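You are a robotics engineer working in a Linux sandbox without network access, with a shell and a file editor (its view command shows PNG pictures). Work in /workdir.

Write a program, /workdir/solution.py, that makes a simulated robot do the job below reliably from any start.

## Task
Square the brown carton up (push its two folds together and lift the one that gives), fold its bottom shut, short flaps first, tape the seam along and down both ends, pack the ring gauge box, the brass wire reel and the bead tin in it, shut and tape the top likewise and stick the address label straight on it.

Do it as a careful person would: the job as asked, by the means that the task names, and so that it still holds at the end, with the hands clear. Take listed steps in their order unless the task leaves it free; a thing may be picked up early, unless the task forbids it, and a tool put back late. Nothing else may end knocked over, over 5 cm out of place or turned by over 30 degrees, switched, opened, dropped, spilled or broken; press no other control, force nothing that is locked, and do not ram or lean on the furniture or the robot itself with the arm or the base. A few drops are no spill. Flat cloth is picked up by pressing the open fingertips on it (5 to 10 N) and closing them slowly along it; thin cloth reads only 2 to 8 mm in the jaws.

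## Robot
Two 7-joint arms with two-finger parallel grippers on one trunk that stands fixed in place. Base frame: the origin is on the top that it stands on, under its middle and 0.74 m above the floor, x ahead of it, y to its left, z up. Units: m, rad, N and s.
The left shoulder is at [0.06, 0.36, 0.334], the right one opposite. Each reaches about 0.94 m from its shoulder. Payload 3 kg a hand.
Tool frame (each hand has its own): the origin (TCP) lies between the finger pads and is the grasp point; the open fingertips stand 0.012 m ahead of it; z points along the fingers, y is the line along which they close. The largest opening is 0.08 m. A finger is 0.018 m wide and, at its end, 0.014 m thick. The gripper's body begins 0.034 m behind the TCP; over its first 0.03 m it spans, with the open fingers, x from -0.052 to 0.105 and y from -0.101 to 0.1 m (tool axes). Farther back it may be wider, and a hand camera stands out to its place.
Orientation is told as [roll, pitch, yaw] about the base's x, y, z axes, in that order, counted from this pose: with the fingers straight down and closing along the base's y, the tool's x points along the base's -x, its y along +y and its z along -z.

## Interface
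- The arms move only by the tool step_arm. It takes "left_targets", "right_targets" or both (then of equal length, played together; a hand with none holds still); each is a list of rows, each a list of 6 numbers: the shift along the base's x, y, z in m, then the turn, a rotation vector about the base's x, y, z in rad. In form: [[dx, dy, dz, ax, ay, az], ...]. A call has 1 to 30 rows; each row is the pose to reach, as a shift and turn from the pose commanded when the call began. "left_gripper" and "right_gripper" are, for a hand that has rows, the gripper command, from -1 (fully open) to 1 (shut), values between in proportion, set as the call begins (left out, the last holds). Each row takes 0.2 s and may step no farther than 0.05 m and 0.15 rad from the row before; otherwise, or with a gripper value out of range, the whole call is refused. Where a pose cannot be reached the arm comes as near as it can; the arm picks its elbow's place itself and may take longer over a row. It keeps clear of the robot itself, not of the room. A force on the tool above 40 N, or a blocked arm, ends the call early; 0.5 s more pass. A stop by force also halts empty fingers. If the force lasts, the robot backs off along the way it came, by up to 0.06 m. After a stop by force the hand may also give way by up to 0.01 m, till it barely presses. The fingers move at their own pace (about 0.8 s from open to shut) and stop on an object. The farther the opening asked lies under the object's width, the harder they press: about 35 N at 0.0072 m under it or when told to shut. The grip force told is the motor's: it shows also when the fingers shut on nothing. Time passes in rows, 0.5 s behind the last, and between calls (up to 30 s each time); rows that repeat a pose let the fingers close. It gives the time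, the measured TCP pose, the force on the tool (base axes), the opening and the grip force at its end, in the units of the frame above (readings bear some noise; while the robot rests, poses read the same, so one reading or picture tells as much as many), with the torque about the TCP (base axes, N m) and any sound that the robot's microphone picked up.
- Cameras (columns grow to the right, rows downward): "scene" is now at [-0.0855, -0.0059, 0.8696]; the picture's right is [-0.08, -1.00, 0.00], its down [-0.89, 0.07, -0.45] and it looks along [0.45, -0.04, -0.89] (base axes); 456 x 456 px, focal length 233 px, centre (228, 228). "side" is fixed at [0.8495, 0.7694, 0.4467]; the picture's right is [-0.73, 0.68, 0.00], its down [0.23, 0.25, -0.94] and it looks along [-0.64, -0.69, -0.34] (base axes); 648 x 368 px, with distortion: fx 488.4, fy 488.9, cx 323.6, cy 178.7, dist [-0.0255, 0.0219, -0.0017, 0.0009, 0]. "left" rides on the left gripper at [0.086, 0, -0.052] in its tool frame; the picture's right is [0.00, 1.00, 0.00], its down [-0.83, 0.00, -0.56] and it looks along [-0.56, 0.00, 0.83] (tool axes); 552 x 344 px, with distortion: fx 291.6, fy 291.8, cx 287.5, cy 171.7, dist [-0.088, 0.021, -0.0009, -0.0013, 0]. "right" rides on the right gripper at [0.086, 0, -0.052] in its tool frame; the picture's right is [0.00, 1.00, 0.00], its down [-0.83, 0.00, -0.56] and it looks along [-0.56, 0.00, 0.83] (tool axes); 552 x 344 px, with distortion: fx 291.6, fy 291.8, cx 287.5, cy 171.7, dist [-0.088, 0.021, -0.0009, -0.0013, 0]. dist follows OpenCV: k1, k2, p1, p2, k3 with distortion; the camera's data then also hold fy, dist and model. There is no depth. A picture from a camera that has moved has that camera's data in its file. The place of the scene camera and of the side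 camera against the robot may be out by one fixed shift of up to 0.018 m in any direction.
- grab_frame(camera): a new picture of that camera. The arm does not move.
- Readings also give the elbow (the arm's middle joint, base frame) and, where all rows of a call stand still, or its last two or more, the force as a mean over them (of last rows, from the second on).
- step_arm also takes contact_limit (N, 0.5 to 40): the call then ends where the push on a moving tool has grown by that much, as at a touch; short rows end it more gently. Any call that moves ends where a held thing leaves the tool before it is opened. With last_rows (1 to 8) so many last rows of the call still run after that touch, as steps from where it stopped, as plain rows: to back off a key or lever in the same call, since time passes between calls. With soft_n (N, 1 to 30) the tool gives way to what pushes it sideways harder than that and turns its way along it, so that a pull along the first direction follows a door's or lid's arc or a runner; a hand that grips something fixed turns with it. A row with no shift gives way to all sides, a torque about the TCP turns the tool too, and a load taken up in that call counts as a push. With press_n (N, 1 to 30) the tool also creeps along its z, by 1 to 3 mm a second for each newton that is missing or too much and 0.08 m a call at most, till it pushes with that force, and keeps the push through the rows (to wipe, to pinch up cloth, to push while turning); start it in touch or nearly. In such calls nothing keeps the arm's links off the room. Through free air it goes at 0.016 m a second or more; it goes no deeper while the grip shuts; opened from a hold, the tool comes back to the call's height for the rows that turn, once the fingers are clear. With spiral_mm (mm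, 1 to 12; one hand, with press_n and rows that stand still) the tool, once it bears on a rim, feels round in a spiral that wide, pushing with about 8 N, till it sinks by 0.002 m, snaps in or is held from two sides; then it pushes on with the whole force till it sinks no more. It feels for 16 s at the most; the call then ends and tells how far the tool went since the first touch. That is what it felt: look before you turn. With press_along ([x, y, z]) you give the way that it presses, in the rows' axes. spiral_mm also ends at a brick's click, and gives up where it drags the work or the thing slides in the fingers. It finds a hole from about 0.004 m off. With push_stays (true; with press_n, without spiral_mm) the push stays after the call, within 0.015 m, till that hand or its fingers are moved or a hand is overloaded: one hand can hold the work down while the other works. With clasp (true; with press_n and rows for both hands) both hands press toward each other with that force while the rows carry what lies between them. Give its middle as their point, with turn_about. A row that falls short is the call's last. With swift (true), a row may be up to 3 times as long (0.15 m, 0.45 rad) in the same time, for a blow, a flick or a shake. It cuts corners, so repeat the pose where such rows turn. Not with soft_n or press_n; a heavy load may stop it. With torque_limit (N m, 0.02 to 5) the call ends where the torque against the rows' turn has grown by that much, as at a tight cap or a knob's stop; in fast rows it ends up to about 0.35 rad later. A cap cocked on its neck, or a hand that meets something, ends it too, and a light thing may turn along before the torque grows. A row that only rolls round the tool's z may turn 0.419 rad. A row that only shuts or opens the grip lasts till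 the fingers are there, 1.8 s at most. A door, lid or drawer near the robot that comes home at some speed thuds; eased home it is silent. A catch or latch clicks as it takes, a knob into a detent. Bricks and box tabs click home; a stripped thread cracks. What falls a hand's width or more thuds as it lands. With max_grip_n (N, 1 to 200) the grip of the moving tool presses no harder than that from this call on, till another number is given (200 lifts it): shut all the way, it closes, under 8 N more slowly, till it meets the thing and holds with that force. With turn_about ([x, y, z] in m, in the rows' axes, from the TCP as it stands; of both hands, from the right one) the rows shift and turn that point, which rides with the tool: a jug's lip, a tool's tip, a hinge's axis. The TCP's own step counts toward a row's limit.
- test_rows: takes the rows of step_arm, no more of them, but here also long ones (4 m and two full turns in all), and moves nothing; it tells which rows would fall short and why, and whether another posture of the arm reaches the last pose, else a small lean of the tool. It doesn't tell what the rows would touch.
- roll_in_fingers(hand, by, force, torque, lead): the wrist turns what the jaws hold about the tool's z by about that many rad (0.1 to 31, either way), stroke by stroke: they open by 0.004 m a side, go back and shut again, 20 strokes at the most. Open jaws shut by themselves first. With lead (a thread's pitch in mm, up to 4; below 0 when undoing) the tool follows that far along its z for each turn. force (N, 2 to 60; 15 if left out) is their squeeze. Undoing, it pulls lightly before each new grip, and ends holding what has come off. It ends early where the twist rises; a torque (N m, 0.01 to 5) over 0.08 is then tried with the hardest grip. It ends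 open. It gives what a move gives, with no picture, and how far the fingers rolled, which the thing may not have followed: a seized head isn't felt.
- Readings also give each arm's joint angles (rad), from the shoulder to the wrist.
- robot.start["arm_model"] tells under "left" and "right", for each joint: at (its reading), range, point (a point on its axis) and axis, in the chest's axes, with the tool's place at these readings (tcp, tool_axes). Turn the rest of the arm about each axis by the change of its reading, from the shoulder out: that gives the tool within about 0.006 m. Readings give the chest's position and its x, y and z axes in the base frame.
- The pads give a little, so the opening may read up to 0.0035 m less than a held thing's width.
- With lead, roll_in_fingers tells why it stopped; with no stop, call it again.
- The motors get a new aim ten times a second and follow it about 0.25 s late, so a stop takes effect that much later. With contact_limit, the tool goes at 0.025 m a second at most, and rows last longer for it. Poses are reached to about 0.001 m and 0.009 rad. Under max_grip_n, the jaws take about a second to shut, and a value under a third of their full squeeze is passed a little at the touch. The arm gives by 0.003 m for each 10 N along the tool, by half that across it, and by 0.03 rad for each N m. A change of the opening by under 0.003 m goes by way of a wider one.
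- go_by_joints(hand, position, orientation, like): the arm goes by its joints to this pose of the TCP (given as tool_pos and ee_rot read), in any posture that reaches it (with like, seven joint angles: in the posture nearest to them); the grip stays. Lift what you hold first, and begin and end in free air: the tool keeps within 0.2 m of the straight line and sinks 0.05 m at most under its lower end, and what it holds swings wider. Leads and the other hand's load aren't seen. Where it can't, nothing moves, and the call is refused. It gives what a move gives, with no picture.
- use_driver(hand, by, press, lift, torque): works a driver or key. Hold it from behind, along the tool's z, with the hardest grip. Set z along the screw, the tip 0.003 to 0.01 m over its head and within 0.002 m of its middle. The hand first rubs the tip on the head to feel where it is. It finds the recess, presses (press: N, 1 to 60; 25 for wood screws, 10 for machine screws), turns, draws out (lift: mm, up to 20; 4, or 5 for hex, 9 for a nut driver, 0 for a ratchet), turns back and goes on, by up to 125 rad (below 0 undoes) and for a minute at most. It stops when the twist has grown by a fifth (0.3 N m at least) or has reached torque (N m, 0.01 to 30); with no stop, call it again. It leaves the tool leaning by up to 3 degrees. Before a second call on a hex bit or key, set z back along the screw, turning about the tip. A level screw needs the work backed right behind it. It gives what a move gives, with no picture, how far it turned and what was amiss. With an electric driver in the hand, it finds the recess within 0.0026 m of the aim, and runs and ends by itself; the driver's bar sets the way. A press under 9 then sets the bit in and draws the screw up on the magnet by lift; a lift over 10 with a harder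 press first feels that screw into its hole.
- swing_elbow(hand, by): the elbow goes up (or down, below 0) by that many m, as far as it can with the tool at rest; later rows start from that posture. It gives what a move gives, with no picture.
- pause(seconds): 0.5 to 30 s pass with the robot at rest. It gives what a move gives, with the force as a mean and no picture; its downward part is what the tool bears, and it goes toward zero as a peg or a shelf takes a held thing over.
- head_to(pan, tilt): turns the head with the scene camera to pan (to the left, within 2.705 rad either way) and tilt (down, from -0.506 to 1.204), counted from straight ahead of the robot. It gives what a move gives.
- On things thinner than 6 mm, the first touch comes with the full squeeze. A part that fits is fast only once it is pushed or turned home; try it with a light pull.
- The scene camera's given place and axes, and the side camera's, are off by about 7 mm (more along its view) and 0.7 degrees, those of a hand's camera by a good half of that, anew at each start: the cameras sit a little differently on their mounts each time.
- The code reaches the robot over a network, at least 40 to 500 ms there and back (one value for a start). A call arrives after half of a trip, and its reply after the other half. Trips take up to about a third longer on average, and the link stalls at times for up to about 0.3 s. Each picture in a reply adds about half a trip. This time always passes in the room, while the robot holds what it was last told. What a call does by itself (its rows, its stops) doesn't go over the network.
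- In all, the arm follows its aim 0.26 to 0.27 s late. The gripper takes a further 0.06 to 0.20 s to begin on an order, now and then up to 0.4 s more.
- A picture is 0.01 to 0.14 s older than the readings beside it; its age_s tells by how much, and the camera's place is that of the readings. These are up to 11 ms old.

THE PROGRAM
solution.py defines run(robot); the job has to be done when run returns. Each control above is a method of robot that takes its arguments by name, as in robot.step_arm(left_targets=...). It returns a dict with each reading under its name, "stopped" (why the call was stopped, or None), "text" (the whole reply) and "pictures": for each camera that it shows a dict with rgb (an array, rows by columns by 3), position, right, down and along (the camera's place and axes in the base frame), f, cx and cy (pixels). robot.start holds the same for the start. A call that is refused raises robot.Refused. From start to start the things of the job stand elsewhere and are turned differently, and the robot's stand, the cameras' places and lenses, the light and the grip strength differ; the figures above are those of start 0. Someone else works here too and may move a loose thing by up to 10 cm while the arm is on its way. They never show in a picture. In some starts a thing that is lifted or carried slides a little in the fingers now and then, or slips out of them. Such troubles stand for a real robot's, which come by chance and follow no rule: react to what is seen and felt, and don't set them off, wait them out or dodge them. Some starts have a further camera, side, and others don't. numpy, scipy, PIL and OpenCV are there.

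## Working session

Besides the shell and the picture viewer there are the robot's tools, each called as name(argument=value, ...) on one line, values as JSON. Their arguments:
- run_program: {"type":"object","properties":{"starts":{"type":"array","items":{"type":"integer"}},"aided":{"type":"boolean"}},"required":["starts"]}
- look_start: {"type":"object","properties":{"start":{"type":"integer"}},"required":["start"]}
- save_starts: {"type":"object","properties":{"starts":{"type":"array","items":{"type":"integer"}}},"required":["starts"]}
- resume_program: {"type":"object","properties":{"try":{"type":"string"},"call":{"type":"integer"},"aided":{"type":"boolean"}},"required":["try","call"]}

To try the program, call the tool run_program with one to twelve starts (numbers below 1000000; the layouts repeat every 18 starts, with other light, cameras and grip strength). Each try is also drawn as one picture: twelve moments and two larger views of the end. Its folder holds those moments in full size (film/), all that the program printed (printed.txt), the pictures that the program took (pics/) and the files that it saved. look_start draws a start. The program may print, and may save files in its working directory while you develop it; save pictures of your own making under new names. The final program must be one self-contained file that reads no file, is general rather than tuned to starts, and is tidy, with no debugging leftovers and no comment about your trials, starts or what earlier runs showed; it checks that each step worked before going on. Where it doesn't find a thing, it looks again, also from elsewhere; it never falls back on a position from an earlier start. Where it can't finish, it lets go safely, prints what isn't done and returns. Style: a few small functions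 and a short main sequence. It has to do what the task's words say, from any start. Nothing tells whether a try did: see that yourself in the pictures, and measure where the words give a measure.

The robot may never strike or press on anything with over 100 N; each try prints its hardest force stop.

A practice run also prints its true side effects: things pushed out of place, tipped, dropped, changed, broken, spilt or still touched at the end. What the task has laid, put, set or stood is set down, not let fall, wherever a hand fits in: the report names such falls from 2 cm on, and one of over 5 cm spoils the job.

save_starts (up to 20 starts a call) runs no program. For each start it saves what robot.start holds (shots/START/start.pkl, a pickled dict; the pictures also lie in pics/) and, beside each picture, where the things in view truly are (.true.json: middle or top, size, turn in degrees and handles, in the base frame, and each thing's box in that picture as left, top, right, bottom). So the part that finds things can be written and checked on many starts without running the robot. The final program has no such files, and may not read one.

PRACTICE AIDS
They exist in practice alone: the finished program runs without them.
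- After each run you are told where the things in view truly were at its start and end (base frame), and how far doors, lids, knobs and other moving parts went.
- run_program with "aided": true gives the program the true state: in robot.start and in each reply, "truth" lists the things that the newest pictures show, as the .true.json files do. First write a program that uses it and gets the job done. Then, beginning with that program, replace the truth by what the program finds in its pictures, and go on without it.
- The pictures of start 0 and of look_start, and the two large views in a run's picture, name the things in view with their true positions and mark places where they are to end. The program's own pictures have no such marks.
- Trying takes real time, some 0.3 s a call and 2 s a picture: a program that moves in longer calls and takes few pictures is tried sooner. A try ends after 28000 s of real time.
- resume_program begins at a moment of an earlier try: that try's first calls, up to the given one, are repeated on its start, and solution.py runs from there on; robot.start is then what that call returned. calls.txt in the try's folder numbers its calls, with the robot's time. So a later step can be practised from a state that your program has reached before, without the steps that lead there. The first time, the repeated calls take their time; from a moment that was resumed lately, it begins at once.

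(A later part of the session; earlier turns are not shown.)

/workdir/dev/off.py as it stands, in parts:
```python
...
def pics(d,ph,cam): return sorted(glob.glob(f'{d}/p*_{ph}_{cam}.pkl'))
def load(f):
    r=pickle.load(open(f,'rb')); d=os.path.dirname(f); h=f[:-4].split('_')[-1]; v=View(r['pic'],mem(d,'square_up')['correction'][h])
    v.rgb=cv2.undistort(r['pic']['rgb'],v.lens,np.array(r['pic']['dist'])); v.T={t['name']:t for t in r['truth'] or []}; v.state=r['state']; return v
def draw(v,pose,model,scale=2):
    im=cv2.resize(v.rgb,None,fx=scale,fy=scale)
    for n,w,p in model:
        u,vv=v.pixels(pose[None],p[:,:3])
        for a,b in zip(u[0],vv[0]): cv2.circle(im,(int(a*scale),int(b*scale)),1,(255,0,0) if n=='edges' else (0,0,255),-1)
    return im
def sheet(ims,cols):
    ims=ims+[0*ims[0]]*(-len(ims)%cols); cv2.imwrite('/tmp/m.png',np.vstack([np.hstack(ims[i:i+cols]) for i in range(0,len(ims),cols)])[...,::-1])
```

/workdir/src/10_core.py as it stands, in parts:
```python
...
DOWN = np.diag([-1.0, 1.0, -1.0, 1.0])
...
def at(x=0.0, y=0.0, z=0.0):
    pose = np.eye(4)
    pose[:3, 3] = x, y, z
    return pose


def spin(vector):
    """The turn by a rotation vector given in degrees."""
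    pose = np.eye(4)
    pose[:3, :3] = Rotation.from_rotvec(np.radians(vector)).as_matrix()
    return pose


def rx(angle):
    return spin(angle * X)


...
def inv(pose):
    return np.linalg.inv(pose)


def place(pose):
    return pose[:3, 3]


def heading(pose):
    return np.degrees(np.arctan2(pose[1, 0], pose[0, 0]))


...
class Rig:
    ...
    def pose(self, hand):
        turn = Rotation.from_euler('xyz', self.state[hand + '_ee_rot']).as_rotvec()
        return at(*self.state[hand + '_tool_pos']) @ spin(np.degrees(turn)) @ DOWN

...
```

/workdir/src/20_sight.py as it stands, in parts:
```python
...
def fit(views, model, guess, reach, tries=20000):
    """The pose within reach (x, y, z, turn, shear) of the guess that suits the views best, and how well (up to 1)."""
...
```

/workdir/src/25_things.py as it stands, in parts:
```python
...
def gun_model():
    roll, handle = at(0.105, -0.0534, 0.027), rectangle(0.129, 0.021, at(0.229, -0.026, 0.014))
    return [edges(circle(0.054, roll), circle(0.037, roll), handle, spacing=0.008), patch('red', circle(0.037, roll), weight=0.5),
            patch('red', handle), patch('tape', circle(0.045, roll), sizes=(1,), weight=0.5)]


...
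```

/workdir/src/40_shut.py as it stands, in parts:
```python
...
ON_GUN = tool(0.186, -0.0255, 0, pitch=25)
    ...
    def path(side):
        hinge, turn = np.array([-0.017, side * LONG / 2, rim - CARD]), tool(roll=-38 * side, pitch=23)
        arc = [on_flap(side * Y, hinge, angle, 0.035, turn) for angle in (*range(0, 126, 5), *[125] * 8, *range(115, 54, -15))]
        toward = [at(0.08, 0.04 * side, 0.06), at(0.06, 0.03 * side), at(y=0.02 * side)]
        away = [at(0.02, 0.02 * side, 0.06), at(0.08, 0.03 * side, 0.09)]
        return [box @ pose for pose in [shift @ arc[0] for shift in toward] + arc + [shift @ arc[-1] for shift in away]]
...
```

```bash
cd /workdir; cat src/60_pack.py src/70_label.py src/90_main.py; cat dev/mk.py; cat dev/aid.py
```

```text
# ---------------------------------------------------------------- packing
# The hand fits only into the carton's middle, so the box goes on the floor there and the round things on the box.

PLACES = {'ring gauge box': (0.033, 0.047, 19), 'bead tin': (0.046, 0.059, 20), 'brass wire reel': (-0.007, 0.057, 7)}


def clearance(pose, opening, obstacles):
    """How near the hand comes to boxes, each given by its frame and its size."""
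    fingers = [(x, side * (opening / 2 + y), z) for x in (-0.009, 0.009) for side in (1, -1)
               for y, z in ((0, 0.012), (0.014, 0.012), (0.025, -0.01))]
    body = [(x, y, z) for x in (-0.025, 0.025) for y in np.linspace(-0.1, 0.1, 5) for z in (-0.034, -0.1)]
    points = np.c_[fingers + body + [(-0.053, 0, -0.046), (0.096, 0, -0.045), (0.11, 0, -0.066)], np.ones(35)]
    return min(np.linalg.norm(np.maximum(np.abs(points @ (inv(frame) @ pose).T)[:, :3] - np.divide(size, 2), 0), axis=1).min()
               for frame, size in obstacles)


def elbow_room(hand, pose):
    """The distance of the arm's wrist from its shoulder; the arm cannot fold to less than 0.22."""
    away = place(backed(pose, 0.207)) - SHOULDER[hand]
    level = away * [1, 1, 0] - pose[:3, 2] * (away[:2] @ pose[:2, 2])
    return np.linalg.norm(away - 0.088 * level / np.linalg.norm(level))


def grip_on(rig, name):
    """The best way to take a thing: clear of its neighbours, within reach, and leaned as it will be set down."""
    item, (length, width, height) = rig.things[name], ITEMS[name]
    obstacles = [(rig.things[other], ITEMS[other]) for other in ITEMS if other != name and other in rig.things]
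    obstacles += [(rig.box, (WIDE + 0.01, LONG + 0.01, 0.37)), (rig.things['address label'], (0.13, 0.11, 0.01))]
    turns = range(-90, 150, 15) if length == width else [(heading(item) + 90) % 180 - 90 + half for half in (0, 180)]
    grips = [(at(*place(item)[:2], 0.004 + height) @ rz(turn) @ tool((width - length) * 0.3, pitch=pitch), turn, pitch)
             for turn in turns for pitch in (8, 14, 20, 26, 32, 38)]

    def merit(choice):
        pose, turn, pitch = choice
        room = min(clearance(way, width + 0.016, obstacles) for way in (pose, backed(pose, 0.05)))
        return min(room, 0.012) + 0.3 * min(elbow_room('right', pose), 0.27) - abs(pitch - PLACES[name][2]) / 5e3 - abs(turn - 60) / 5e4
    return max(grips, key=merit)[0]


def see_items(rig, wanted):
    """Finds the things that are still to be packed, on the tray or near it."""
    tray = place(rig.things['tray'] if 'tray' in rig.things else search(rig, 'right', 'tray'))
    rig.go('right', over(tray, 0.4, 'right'), grip=OPEN)
    view = rig.view('right')
    for name in set(ITEMS) - rig.packed:
        rig.things[name] = at(*tray[:2], MODELS[name][1])
        if not glance(rig, view, name, 0.18):
            del rig.things[name]
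    if wanted not in rig.things:
        look_at(rig, 'right', wanted, 0.35)


def pick(rig, name):
    width = ITEMS[name][1]
    for _ in range(5):
        see_items(rig, name)
        grip = grip_on(rig, name)
        rig.go('right', at(0.04, 0, 0.12) @ backed(grip, 0.08), backed(grip, 0.08))
        before = rig.things[name]
        if not glance(rig, rig.view('right'), name, 0.02) or apart(before, rig.things[name])[0] > 0.015:
            continue
        grip = grip_on(rig, name)
        rig.go('right', backed(grip, 0.04), grip=width + 0.016)
        if rig.go('right', grip, step=0.004, contact_limit=5) and abs(rig.grip('right', 0) - width) < 0.006:
            rig.held['right'], rig.taken = name, grip
            rig.go('right', backed(grip, 0.04), at(0.05, 0, 0.17) @ backed(grip, 0.04))
            return
        rig.grip('right', width + 0.02)
        rig.go('right', backed(rig.pose('right'), 0.08))
    raise Trouble(f'the {name} is not in the fingers')


def stow(rig, name):
    """Lowers the held thing into the carton; the hand just fits between its ends."""
    x, z, pitch = PLACES[name]

    def inside(height):
        return rig.box @ at(x, -0.003, height) @ rx(-3) @ rz(180) @ tool(pitch=pitch)

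    rig.go('right', inside(0.24), inside(0.17))
    require(rig.go('right', inside(z + 0.02), step=0.005, contact_limit=6), 'the hand does not go into the carton')
    rig.go('right', inside(z), step=0.002, contact_limit=3)
    rig.grip('right', ITEMS[name][1] + 0.014)
    del rig.held['right']
    rig.go('right', inside(0.17), inside(0.24), step=0.02)
    rig.view('right')
    del rig.things[name]
    rig.packed.add(name)


def pack(rig):
    look_at_carton(rig, [Carton(UPRIGHT, SPLAY, 0, 0)])
    rig.park('left')
    for name in ITEMS:
        if name not in rig.packed:
            pick(rig, name)
            stow(rig, name)
    rig.park('left', 'right')


# ---------------------------------------------------------------- the label
# Its frame lies in its middle, with x toward the end that stands out of the feeder.

def on_label(label, x, z):
    """The right hand, pinching the label's end."""
    return label @ tool(x, 0, z, pitch=50, yaw=90) @ ry(35)


def take_label(rig):
    label = look_at(rig, 'right', 'address label', 0.3)
    rig.go('right', on_label(label, 0.15, 0.11), on_label(label, 0.09, 0.014), grip=0.04)
    rig.view('right')
    rig.go('right', on_label(label, 0.049, 0.014), step=0.008)
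    rig.grip('right', 0)
    rig.go('right', on_label(label, 0.055, 0.03), on_label(label, 0.075, 0.06), step=0.004)
    rig.go('right', on_label(label, 0.12, 0.16), step=0.02)
    rig.view('right')


def stick_label(rig):
    """Lays the label on the back flap with the right hand and presses it on with the left, from its free end."""
    def finger(x, z):
        return goal @ touching((x, 0, z), Z, tool(pitch=-12, roll=-28))

    goal = rig.box @ at(-0.033, -0.02, UPRIGHT) @ rz(-90)
    rig.go('left', at(0.06, 0.16, 0.1) @ finger(-0.045, 0.08), grip=0)
    take_label(rig)
    rig.go('right', on_label(goal, 0.05, 0.16), on_label(goal, 0.016, 0.1), step=0.02, swing=5)
    rig.view('right'); rig.view('left')
    rig.go('right', on_label(goal, 0.016, 0.087), on_label(goal, 0.032, 0.065), on_label(goal, 0.042, 0.045), step=0.004)
    rig.go('left', finger(-0.08, 0.07), finger(-0.045, 0.03), finger(-0.045, 0.008), finger(-0.045, 0.003))
    rig.press('left', 10)
    rig.grip('right', 0.01)
    rig.go('right', on_label(goal, 0.075, 0.04), step=0.003)
    rig.go('right', viewpoint(place(goal), 0.33, roll=50, pitch=15))
    for x in (-0.025, -0.005, 0.015, 0.032, 0.048):
        rig.go('left', raised(rig.pose('left'), 0.012), finger(x, 0.012), finger(x, 0.003))
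        rig.press('left', 10)
    rig.go('left', at(0.06, 0.16, 0.1) @ finger(-0.045, 0.08))
    rig.view('right')
    rig.park('left', 'right')


# ---------------------------------------------------------------- the job

def let_go(rig):
    """Sets down what the hands hold, draws them back and parks them."""
    for hand in SIDE:
        if hand not in rig.held:
            rig.grip(hand, min(rig.opening(hand) + 0.016, OPEN))
        clear = backed(rig.pose(hand), 0.05)
        rig.go(hand, clear, raised(clear, max(0.3 - clear[2, 3], 0.03)), step=0.015)
    if rig.held.get('right') in ITEMS:
        put_down(rig, 'right', rig.taken)
    rig.park('right')
    if 'left' in rig.held:
        return_gun(rig)
    rig.park('left')


def attempt(rig, step):
    """Does a step; after a trouble the hands let go and the step starts again with a new look."""
    for _ in range(3):
        try:
            step(rig)
            return True
        except (Trouble, rig.robot.Refused) as trouble:
            print(f'{step.__name__}: {trouble}')
        for _ in range(3):
            try:
                let_go(rig)
                break
            except (Trouble, rig.robot.Refused) as trouble:
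                print(f'letting go: {trouble}')
    return False


STEPS = [survey, square_up, shut_bottom, turn_over, pack, shut_top, stick_label]


def run(robot):
    rig = Rig(robot)
    for done, step in enumerate(STEPS):
        if not attempt(rig, step):
            print('not done:', ', '.join(step.__name__.replace('_', ' ') for step in STEPS[done:]))
            return
    print('the carton is packed, taped and labelled')
"""mk.py [first last memrun memphase] -> solution.py with dev hook ; mk.py final -> plain"""
import sys,glob,pickle
a=sys.argv[1:]; src=''.join(open(f).read() for f in sorted(glob.glob('/workdir/src/*.py')))
if a[:1]!=['final']:
    until=max([int(x[1:]) for x in a if x[0]=='@'],default=0); a=[x for x in a if x[0]!='@']
    fake=tuple(x for x in a if x.startswith('see_')); a=[None if x=='-' else x for x in a if x not in fake]+[None]*4; mem=None
    if a[2]:
        d=glob.glob(f'/workdir/runs/{a[2]}_*')[0]; mem=f'{d}/mem_{a[3] or a[0]}.pkl'; print('resume',d.split('/')[-1],until or pickle.load(open(mem,'rb'))['n'])
    src+=f"\nimport sys; sys.path.insert(0,'/workdir/dev'); import aid\nrun=aid.wrap(globals(),{a[0]!r},{a[1]!r},{mem!r},{fake!r},{until})\n"
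open('/workdir/solution.py','w').write(src); compile(src,'s','exec')
"""dev hook: logging, phases, truth"""
import numpy as np, pickle, json, traceback, cv2, os, time
np.set_printoptions(precision=4, suppress=True, linewidth=200)
class Spy:
    def __init__(s, robot, n0): s.r = robot; s.n = n0; s.start = robot.start; s.Refused = robot.Refused; s.truth = {}; s.tag = ''; s.last = robot.start; s.until = 0; s.trace = ()
    def __getattr__(s, name):
        def f(**k):
            try:
                if s.n < s.until:
                    n, nm, r = s.tape.pop(0); assert nm == name and n == s.n, f'replay mismatch at {s.n}: {nm} vs {name}'
                    if isinstance(r, str): raise s.Refused(r)
                else: r = getattr(s.r, name)(**k)
            except Exception as e:
                pickle.dump((s.n, name, str(e)), open('tape.pkl', 'ab')); open('log.txt', 'a').write(f'REFUSED {name} {e}\n'); raise
            pickle.dump((s.n, name, r), open('tape.pkl', 'ab'))
            s.n += 1
            if name == 'grab_frame':
                c = k['camera']; s.truth.update({t['name']: t for t in r.get('truth', [])})
                pickle.dump({'pic': r['pictures'][c], 'truth': r.get('truth'), 'state': {a: b for a, b in s.last.items() if a not in ('pictures', 'truth', 'arm_model')}}, open(f'p{s.n:03d}_{s.tag}_{c}.pkl', 'wb'))
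                open('log.txt', 'a').write(f'[{s.n}] pic {c}\n')
            elif 'left_tool_pos' in r:
                s.last = r
                hs = [h for h in ('left', 'right') if h + '_targets' in k or k.get('hand') == h] or ['left', 'right']
                ex = ' '.join(l.replace('hand out of reach, approached as far as the arm can','OOR')[:200] for l in r['text'].split('\n') if not l.startswith(('hardest press', 'left_', 'right_', 'time', 'chest', 'head pan', 'left joints allow', 'right joints allow', 'stops so far', 'stopped', 'truth')))
                why = (r['stopped'] or '').split(';')[0].replace('the force on the tool ', '').replace(' (the readings are from after the stop)', '')[:90]
                for h in hs:
                    g = lambda key, n: np.round(r[h + key], n).tolist()
                    open('log.txt', 'a').write(f"[{s.n}] {name[:2]}{len(k.get(h+'_targets',[]))} {h[0].upper()} p={g('_tool_pos',4)} F={g('_contact_force',1)} T={g('_torque',1)} o={r[h+'_opening']} q={g('_joint angles',1)} {why} {ex}\n".replace(', ', ' '))
                if s.trace and any(fr.name in s.trace for fr in traceback.extract_stack()):
                    s.truth = {}; s.grab_frame(camera='scene'); open('log.txt', 'a').write(f'      {brief(s.truth)}\n')
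            return r
        return f
def truth(rig, cams=('scene', 'left', 'right')):
    rig.robot.truth = {}
    for c in cams:
        if c in ('left', 'right', 'scene') or rig.has_side: rig.robot.grab_frame(camera=c)
    return rig.robot.truth
def brief(T):
    s = ' '.join(f"{n[13:].replace(' flap','').replace('bottom','b').replace('top','t').replace(' wall','W').replace(' ','')}={t['now']:.0f}" for n, t in sorted(T.items()) if 'now' in t)
    c = T.get('brown carton'); i = T.get('brown carton inside')
    s += ''.join(f" {n.split()[-1]}{T[n]['centre']}/{T[n]['yaw']:.0f}/{T[n]['tilt']}".replace(', ', ',') for n in ('ring gauge box', 'bead tin', 'brass wire reel', 'address label') if n in T and T[n]['centre'][1] > -0.03)
    s += ''.join(f" tin/{T[n]['yaw']:.0f}" for n in ('bead tin',) if n in T)
    return f"{s} {c and (c['centre'], c['yaw'], c['tilt'])} {i and (i['top'], i['yaw'])}"
def peek(rig, tag='', cams=('scene', 'side')):
    T = truth(rig, cams); m = f'   [{rig.robot.n}] {tag} {brief(T)}'; print(m); open('log.txt', 'a').write(m + '\n'); return T
def load_tape(path):
    f = open(path, 'rb'); out = []
    while True:
        try: out.append(pickle.load(f))
        except EOFError: return out
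def wrap(G, first=None, last=None, mem=None, fake=(), until=0):
    def note(m, show=True):
        open('log.txt', 'a').write(m + '\n')
        if show: print(m)
    G['print'] = lambda *a: note(f'!! [{spies[0].n}] ' + ' '.join(map(str, a))[:170]); spies = []
    fit0 = G['fit']
    def fit(views, model, guess, reach, *a):
        P, sc = fit0(views, model, guess, reach, *a); import sys; fr = sys._getframe(1); fr.f_code.co_name[0] == '<' and 'stage' in fr.f_locals and note(f"   stage {tuple(fr.f_locals['stage'])[1:]}", False)
        note(f"   fit {fr.f_code.co_name} {fr.f_locals.get('name', '')} {P[:3, 3].round(4).tolist()} yaw {G['heading'](P @ G['rz'](90)) - 90:.1f} shear {np.degrees(P[:3, 0] @ P[:3, 1]):.1f} score {sc:.2f}", False)
        return P, sc
    G['fit'] = fit
    def after(name, cams):
        f = G[name]
        def g(rig, *a, **k):
            note(f'-- {name}', False); r = f(rig, *a, **k)
            if cams and rig.aided:
                T = truth(rig, cams); note(f'   [{rig.robot.n}] {name} {brief(T)}', False)
            return r
        g.__name__ = name; G[name] = g
    for n in ('drag_to_edge', 'squeeze', 'open_fully', 'stand_up', 'look_at_carton', 'fold_short_flaps', 'fold_long_flaps', 'fetch_gun', 'tape_seam', 'lay_down', 'splay_front_flap', 'stow', 'take_label'):
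        if n in G: after(n, ('scene',))
    for n in ('pick', 'return_gun', 'raise_up', 'hold_back_flap', 'let_go'):
        if n in G: after(n, ())
    def run(robot):
        m = pickle.load(open(mem, 'rb')) if mem else {'n': 0, 'vars': {}}
        spy = Spy(robot, m['n']); spies[:] = [spy]; rig = G['Rig'](spy); rig.has_side = 'side' in robot.start.get('pictures', {}); rig.__dict__.update(m['vars']); rig.aided = 'truth' in robot.start; spy.trace = [x[4:] for x in fake]
        if until:
            spy.until = until; spy.tape = [t for t in load_tape(os.path.dirname(mem) + '/tape.pkl') if t[0] >= m['n']]; rig.state = spy.last = m['state']
        rig.has_side = m['vars'].get('has_side', rig.has_side)
        steps = G['STEPS']; names = [f.__name__ for f in steps]
        try:
            for f in steps[names.index(first) if first else 0: names.index(last) + 1 if last else None]:
                pickle.dump({'n': spy.n, 'state': rig.state, 'vars': {k: v for k, v in rig.__dict__.items() if k not in ('robot', 'state', 'views')}}, open(f'mem_{f.__name__}.pkl', 'wb'))
                spy.tag = f.__name__; print(f'{f.__name__}@{spy.n}', end=' '); open('log.txt', 'a').write(f'== {f.__name__}\n'); ok = G['attempt'](rig, f); G['require'](ok, 'gave up')
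            pickle.dump({'n': spy.n, 'state': rig.state, 'vars': {k: v for k, v in rig.__dict__.items() if k not in ('robot', 'state', 'views')}}, open('mem_end.pkl', 'wb')); print('== end at call', spy.n)
        except Exception as e:
            print(f'FAILED at call {spy.n}:', repr(e)[:300], ' <- '.join(f'{f.name}:{f.lineno}' for f in traceback.extract_tb(e.__traceback__)[::-1][:5]))
        if last != 'collect': peek(rig, 'final')
    return run
```

```bash
cd /workdir; cat dev/off.py dev/pk.py dev/L.sh; ls runs/044_start56/ | tr '\n' ' '
```

```text
"""offline helpers on stored runs"""
import glob,pickle,re,numpy as np,cv2,os
np.set_printoptions(precision=4,suppress=True,linewidth=200)
G={}; exec(compile(''.join(open(f).read() for f in sorted(glob.glob('/workdir/src/*.py'))),'src','exec'),G)
globals().update({k:v for k,v in G.items() if k[0]!='_'})
def mem(d,ph): return pickle.load(open(f'{d}/mem_{ph}.pkl','rb'))['vars']
def pics(d,ph,cam): return sorted(glob.glob(f'{d}/p*_{ph}_{cam}.pkl'))
def load(f):
    r=pickle.load(open(f,'rb')); d=os.path.dirname(f); h=f[:-4].split('_')[-1]; v=View(r['pic'],mem(d,'square_up')['correction'][h])
    v.rgb=cv2.undistort(r['pic']['rgb'],v.lens,np.array(r['pic']['dist'])); v.T={t['name']:t for t in r['truth'] or []}; v.state=r['state']; return v
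def draw(v,pose,model,scale=2):
    im=cv2.resize(v.rgb,None,fx=scale,fy=scale)
    for n,w,p in model:
        u,vv=v.pixels(pose[None],p[:,:3])
        for a,b in zip(u[0],vv[0]): cv2.circle(im,(int(a*scale),int(b*scale)),1,(255,0,0) if n=='edges' else (0,0,255),-1)
    return im
def sheet(ims,cols):
    ims=ims+[0*ims[0]]*(-len(ims)%cols); cv2.imwrite('/tmp/m.png',np.vstack([np.hstack(ims[i:i+cols]) for i in range(0,len(ims),cols)])[...,::-1])
# pk.py cols scale files(.pkl/.png)... -> /tmp/m.png
import sys,cv2,numpy as np,os,pickle
def img(f): return pickle.load(open(f,'rb'))['pic']['rgb'][:,:,::-1].copy() if f.endswith('.pkl') else cv2.imread(f)
def mont(ims,names,cols,sc):
    ims=[cv2.resize(i,None,fx=sc,fy=sc,interpolation=cv2.INTER_CUBIC if sc>1 else cv2.INTER_AREA) for i in ims]
    H=max(i.shape[0] for i in ims);W=max(i.shape[1] for i in ims); o=np.zeros((H*((len(ims)+cols-1)//cols),W*cols,3),np.uint8)
    for k,i in enumerate(ims):
        cv2.putText(i,names[k],(3,14),0,0.45,(0,255,0),1); o[k//cols*H:k//cols*H+i.shape[0],k%cols*W:k%cols*W+i.shape[1]]=i
    cv2.imwrite('/tmp/m.png',o)
if __name__=='__main__':
    fs=[f for f in sys.argv[3:] if os.path.exists(f)]; mont([img(f) for f in fs],[os.path.basename(f)[:-4] for f in fs],int(sys.argv[1]),float(sys.argv[2]))
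L () 
{ 
    awk -v a=$2 -v b=$3 '{ if (match($0,/^ *\[[0-9]+\]/)) {n=substr($0,RSTART,RLENGTH); gsub(/[^0-9]/,"",n)}; if (n+0>=a && n+0<=b && $0 !~ /\] pic/) print}' $1/log.txt | cut -c1-${4:-210}
}
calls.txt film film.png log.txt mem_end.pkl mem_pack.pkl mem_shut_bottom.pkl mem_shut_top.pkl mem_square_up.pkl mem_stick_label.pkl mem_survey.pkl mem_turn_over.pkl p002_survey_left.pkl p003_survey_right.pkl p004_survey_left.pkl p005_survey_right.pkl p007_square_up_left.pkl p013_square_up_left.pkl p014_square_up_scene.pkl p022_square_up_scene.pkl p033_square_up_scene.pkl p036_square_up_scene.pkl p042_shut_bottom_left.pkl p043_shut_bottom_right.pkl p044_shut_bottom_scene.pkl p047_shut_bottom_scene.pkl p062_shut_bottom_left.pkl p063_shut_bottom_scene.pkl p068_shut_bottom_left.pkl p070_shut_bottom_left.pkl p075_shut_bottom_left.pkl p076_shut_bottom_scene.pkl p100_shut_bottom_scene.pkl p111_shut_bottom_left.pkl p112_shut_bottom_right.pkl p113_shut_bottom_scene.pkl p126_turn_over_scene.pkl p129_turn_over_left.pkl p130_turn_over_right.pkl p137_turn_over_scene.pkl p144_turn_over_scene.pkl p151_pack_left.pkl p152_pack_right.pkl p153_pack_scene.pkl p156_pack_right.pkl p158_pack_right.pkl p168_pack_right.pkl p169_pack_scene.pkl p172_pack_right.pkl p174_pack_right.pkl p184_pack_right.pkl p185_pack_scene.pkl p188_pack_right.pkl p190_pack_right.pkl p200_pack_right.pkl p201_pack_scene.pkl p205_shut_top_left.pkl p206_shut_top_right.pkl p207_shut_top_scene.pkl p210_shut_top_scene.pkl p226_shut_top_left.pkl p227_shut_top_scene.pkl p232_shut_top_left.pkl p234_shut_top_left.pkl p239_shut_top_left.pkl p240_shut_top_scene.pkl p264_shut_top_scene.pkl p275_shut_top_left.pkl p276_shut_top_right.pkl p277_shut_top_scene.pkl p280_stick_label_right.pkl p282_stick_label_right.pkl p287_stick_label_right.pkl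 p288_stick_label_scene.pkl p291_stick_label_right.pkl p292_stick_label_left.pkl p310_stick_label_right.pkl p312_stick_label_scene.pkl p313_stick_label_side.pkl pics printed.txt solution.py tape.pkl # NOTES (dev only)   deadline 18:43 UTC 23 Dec
```

```bash
cd /workdir/runs; d=044_start56; python ../dev/pk.py 3 0.8 $d/p070_shut_bottom_left.pkl $d/p075_shut_bottom_left.pkl $d/p129_turn_over_left.pkl $d/p130_turn_over_right.pkl $d/p168_pack_right.pkl $d/p184_pack_right.pkl $d/p200_pack_right.pkl $d/p282_stick_label_right.pkl $d/p287_stick_label_right.pkl $d/p291_stick_label_right.pkl $d/p292_stick_label_left.pkl $d/p310_stick_label_right.pkl
```

```text
(no output)
```

View /tmp/m.png

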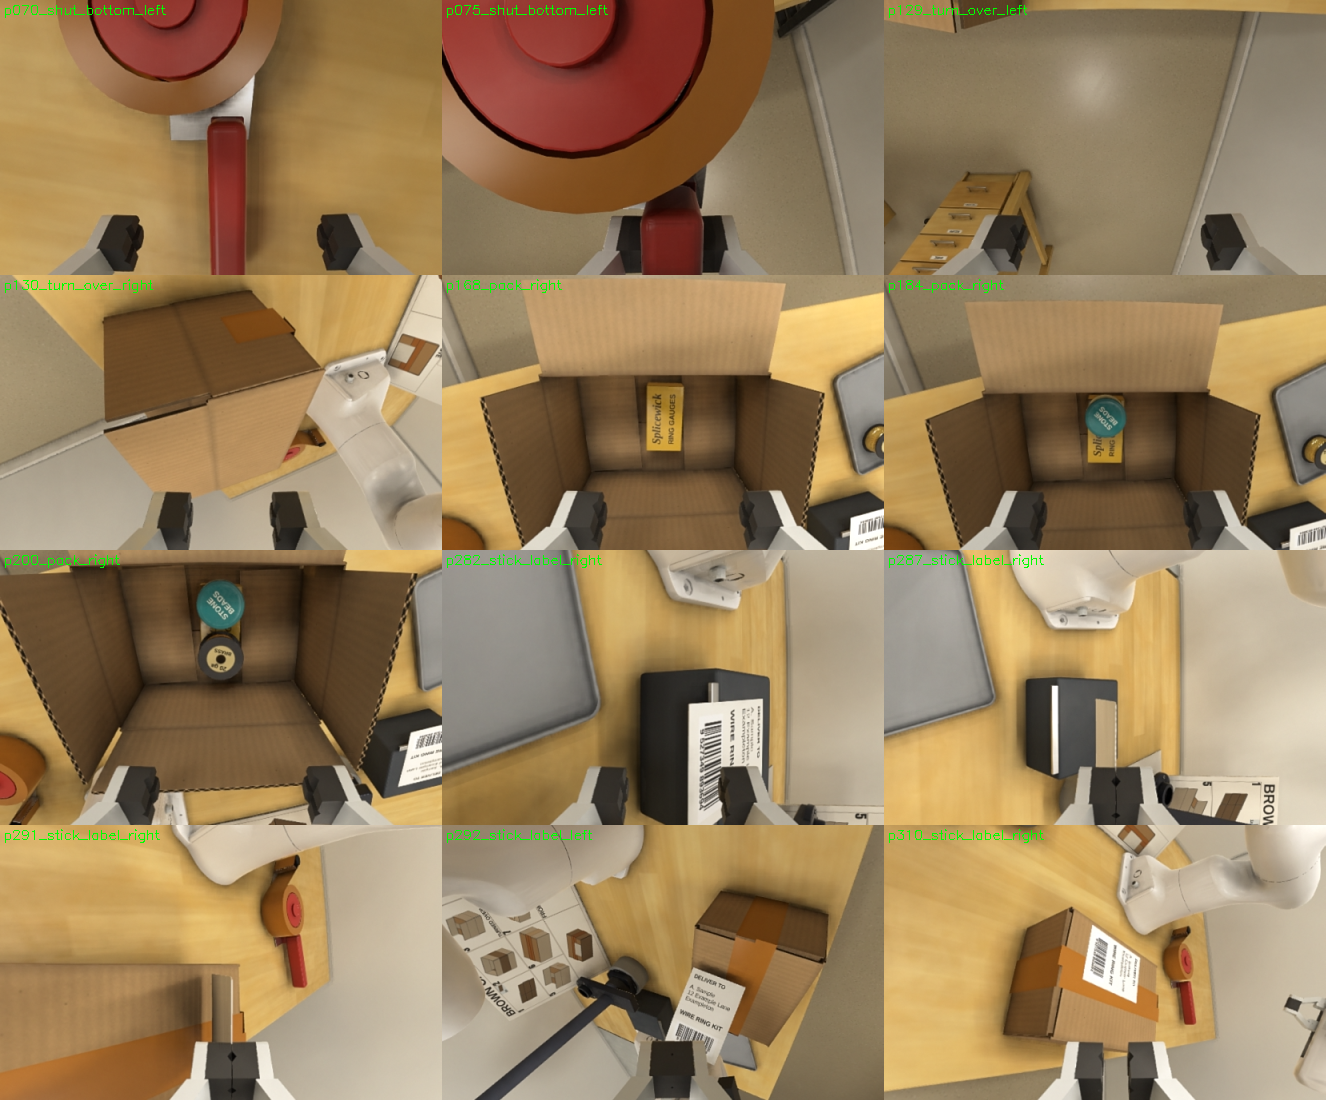

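```bash
cd /workdir; cat > /tmp/e1.py <<'E'
import sys; sys.path.insert(0,'/workdir/dev')
from off import *
def P(st,h): return at(*st[h+'_tool_pos'])@spin(np.degrees(Rotation.from_euler('xyz',st[h+'_ee_rot']).as_rotvec()))@DOWN
def moved(model,pose): return [(n,w,np.c_[p[:,:3]@pose[:3,:3].T+place(pose),p[:,3:]@pose[:3,:3].T]) for n,w,p in model]
ims=[]
for d in sorted(glob.glob('/workdir/runs/044_*')):
  for ph in ('shut_bottom','shut_top'):
    fs=pics(d,ph,'left')
    for f in fs:
        v=load(f); st=v.state; t=P(st,'left')
        if 0.012<st['left_opening']<0.03:
            g=t@inv(ON_GUN); F=at(0.186,-0.0255)@rx(90)
            q,s=fit([v],moved(gun_model(),inv(F)),g@F,(0.02,0.01,0.004,12,0),3000); e=inv(g@F)@q
            print(d[-7:],ph,'inhand',place(e),round(heading(e),1),round(s,2),st['left_torque']); ims.append(draw(v,q@inv(F),gun_model(),0.6))
        elif t[2,3]<0.1:
            g=t@at(z=0.06)@inv(ON_GUN); q,s=fit([v],gun_model(),g,(0.02,0.02,0,14,0),3000); e=inv(g)@q
            q2,s2=fit([v],gun_model(),g@at(0,0.05),(0.02,0.02,0,14,0),3000);q3,s3=fit([v],gun_model(),g@at(-0.05,0),(0.02,0.02,0,14,0),3000)
            print(d[-7:],ph,'hover',place(e@ON_GUN)-place(ON_GUN),round(heading(e),1),round(s,2),round(s2,2),round(s3,2))
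sheet(ims,4)
E
python /tmp/e1.py
```

```text
start56 shut_bottom hover [ 0.0006 -0.0005  0.    ] -0.3 0.46 0.14 0.3
start56 shut_bottom inhand [-0.0036 -0.0152  0.0008] -11.7 0.26 [-0.01, -0.28, 0.01]
start56 shut_top hover [ 0.0004 -0.0008 -0.    ] -0.4 0.46 0.14 0.31
start56 shut_top inhand [-0.0042 -0.0166  0.0008] -11.6 0.26 [0.01, -0.28, -0.01]
start60 shut_bottom hover [-0.0017 -0.0018 -0.    ] -0.2 0.45 0.11 0.31
start60 shut_bottom inhand [-0.0033 -0.0177  0.0003] -12.0 0.28 [-0.01, -0.34, -0.01]
start60 shut_top hover [-0.0002  0.001  -0.    ] -0.4 0.44 0.14 0.31
start60 shut_top inhand [ 0.0014 -0.0174 -0.0008] -11.9 0.26 [0.01, -0.3, 0.01]
start63 shut_bottom hover [-0.0011  0.0009 -0.    ] -0.3 0.43 0.16 0.3
start63 shut_bottom inhand [-0.0033 -0.0153 -0.0013] -8.3 0.23 [-0.03, -0.29, 0.0]
start63 shut_top hover [-0.0011  0.0009 -0.    ] -0.6 0.43 0.15 0.3
start63 shut_top inhand [-0.0043 -0.0176 -0.001 ] -11.7 0.22 [-0.01, -0.32, -0.02]
start65 shut_bottom hover [-0.0012 -0.0007  0.    ] -0.3 0.44 0.12 0.32
start65 shut_bottom inhand [-0.0049 -0.0121  0.0009] -11.4 0.25 [-0.04, -0.31, 0.0]
start65 shut_top hover [-0.0007  0.     -0.    ] -0.0 0.44 0.13 0.31
start65 shut_top inhand [-0.0055 -0.0176 -0.0013] -11.7 0.24 [-0.03, -0.32, 0.0]
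start70 shut_bottom hover [-0.0015 -0.0029 -0.    ] -0.4 0.39 0.09 0.27
start70 shut_bottom inhand [ 0.0024 -0.0035 -0.0003] 4.3 0.16 [-0.06, -0.33, 0.01]
start70 shut_top hover [-0.0015 -0.0013 -0.    ] -0.1 0.39 0.1 0.27
start70 shut_top inhand [-0.0055 -0.017  -0.0001] -11.9 0.14 [0.0, -0.31, 0.01]
start73 shut_bottom hover [ 0.0003 -0.0008  0.    ] -0.3 0.41 0.14 0.3
```

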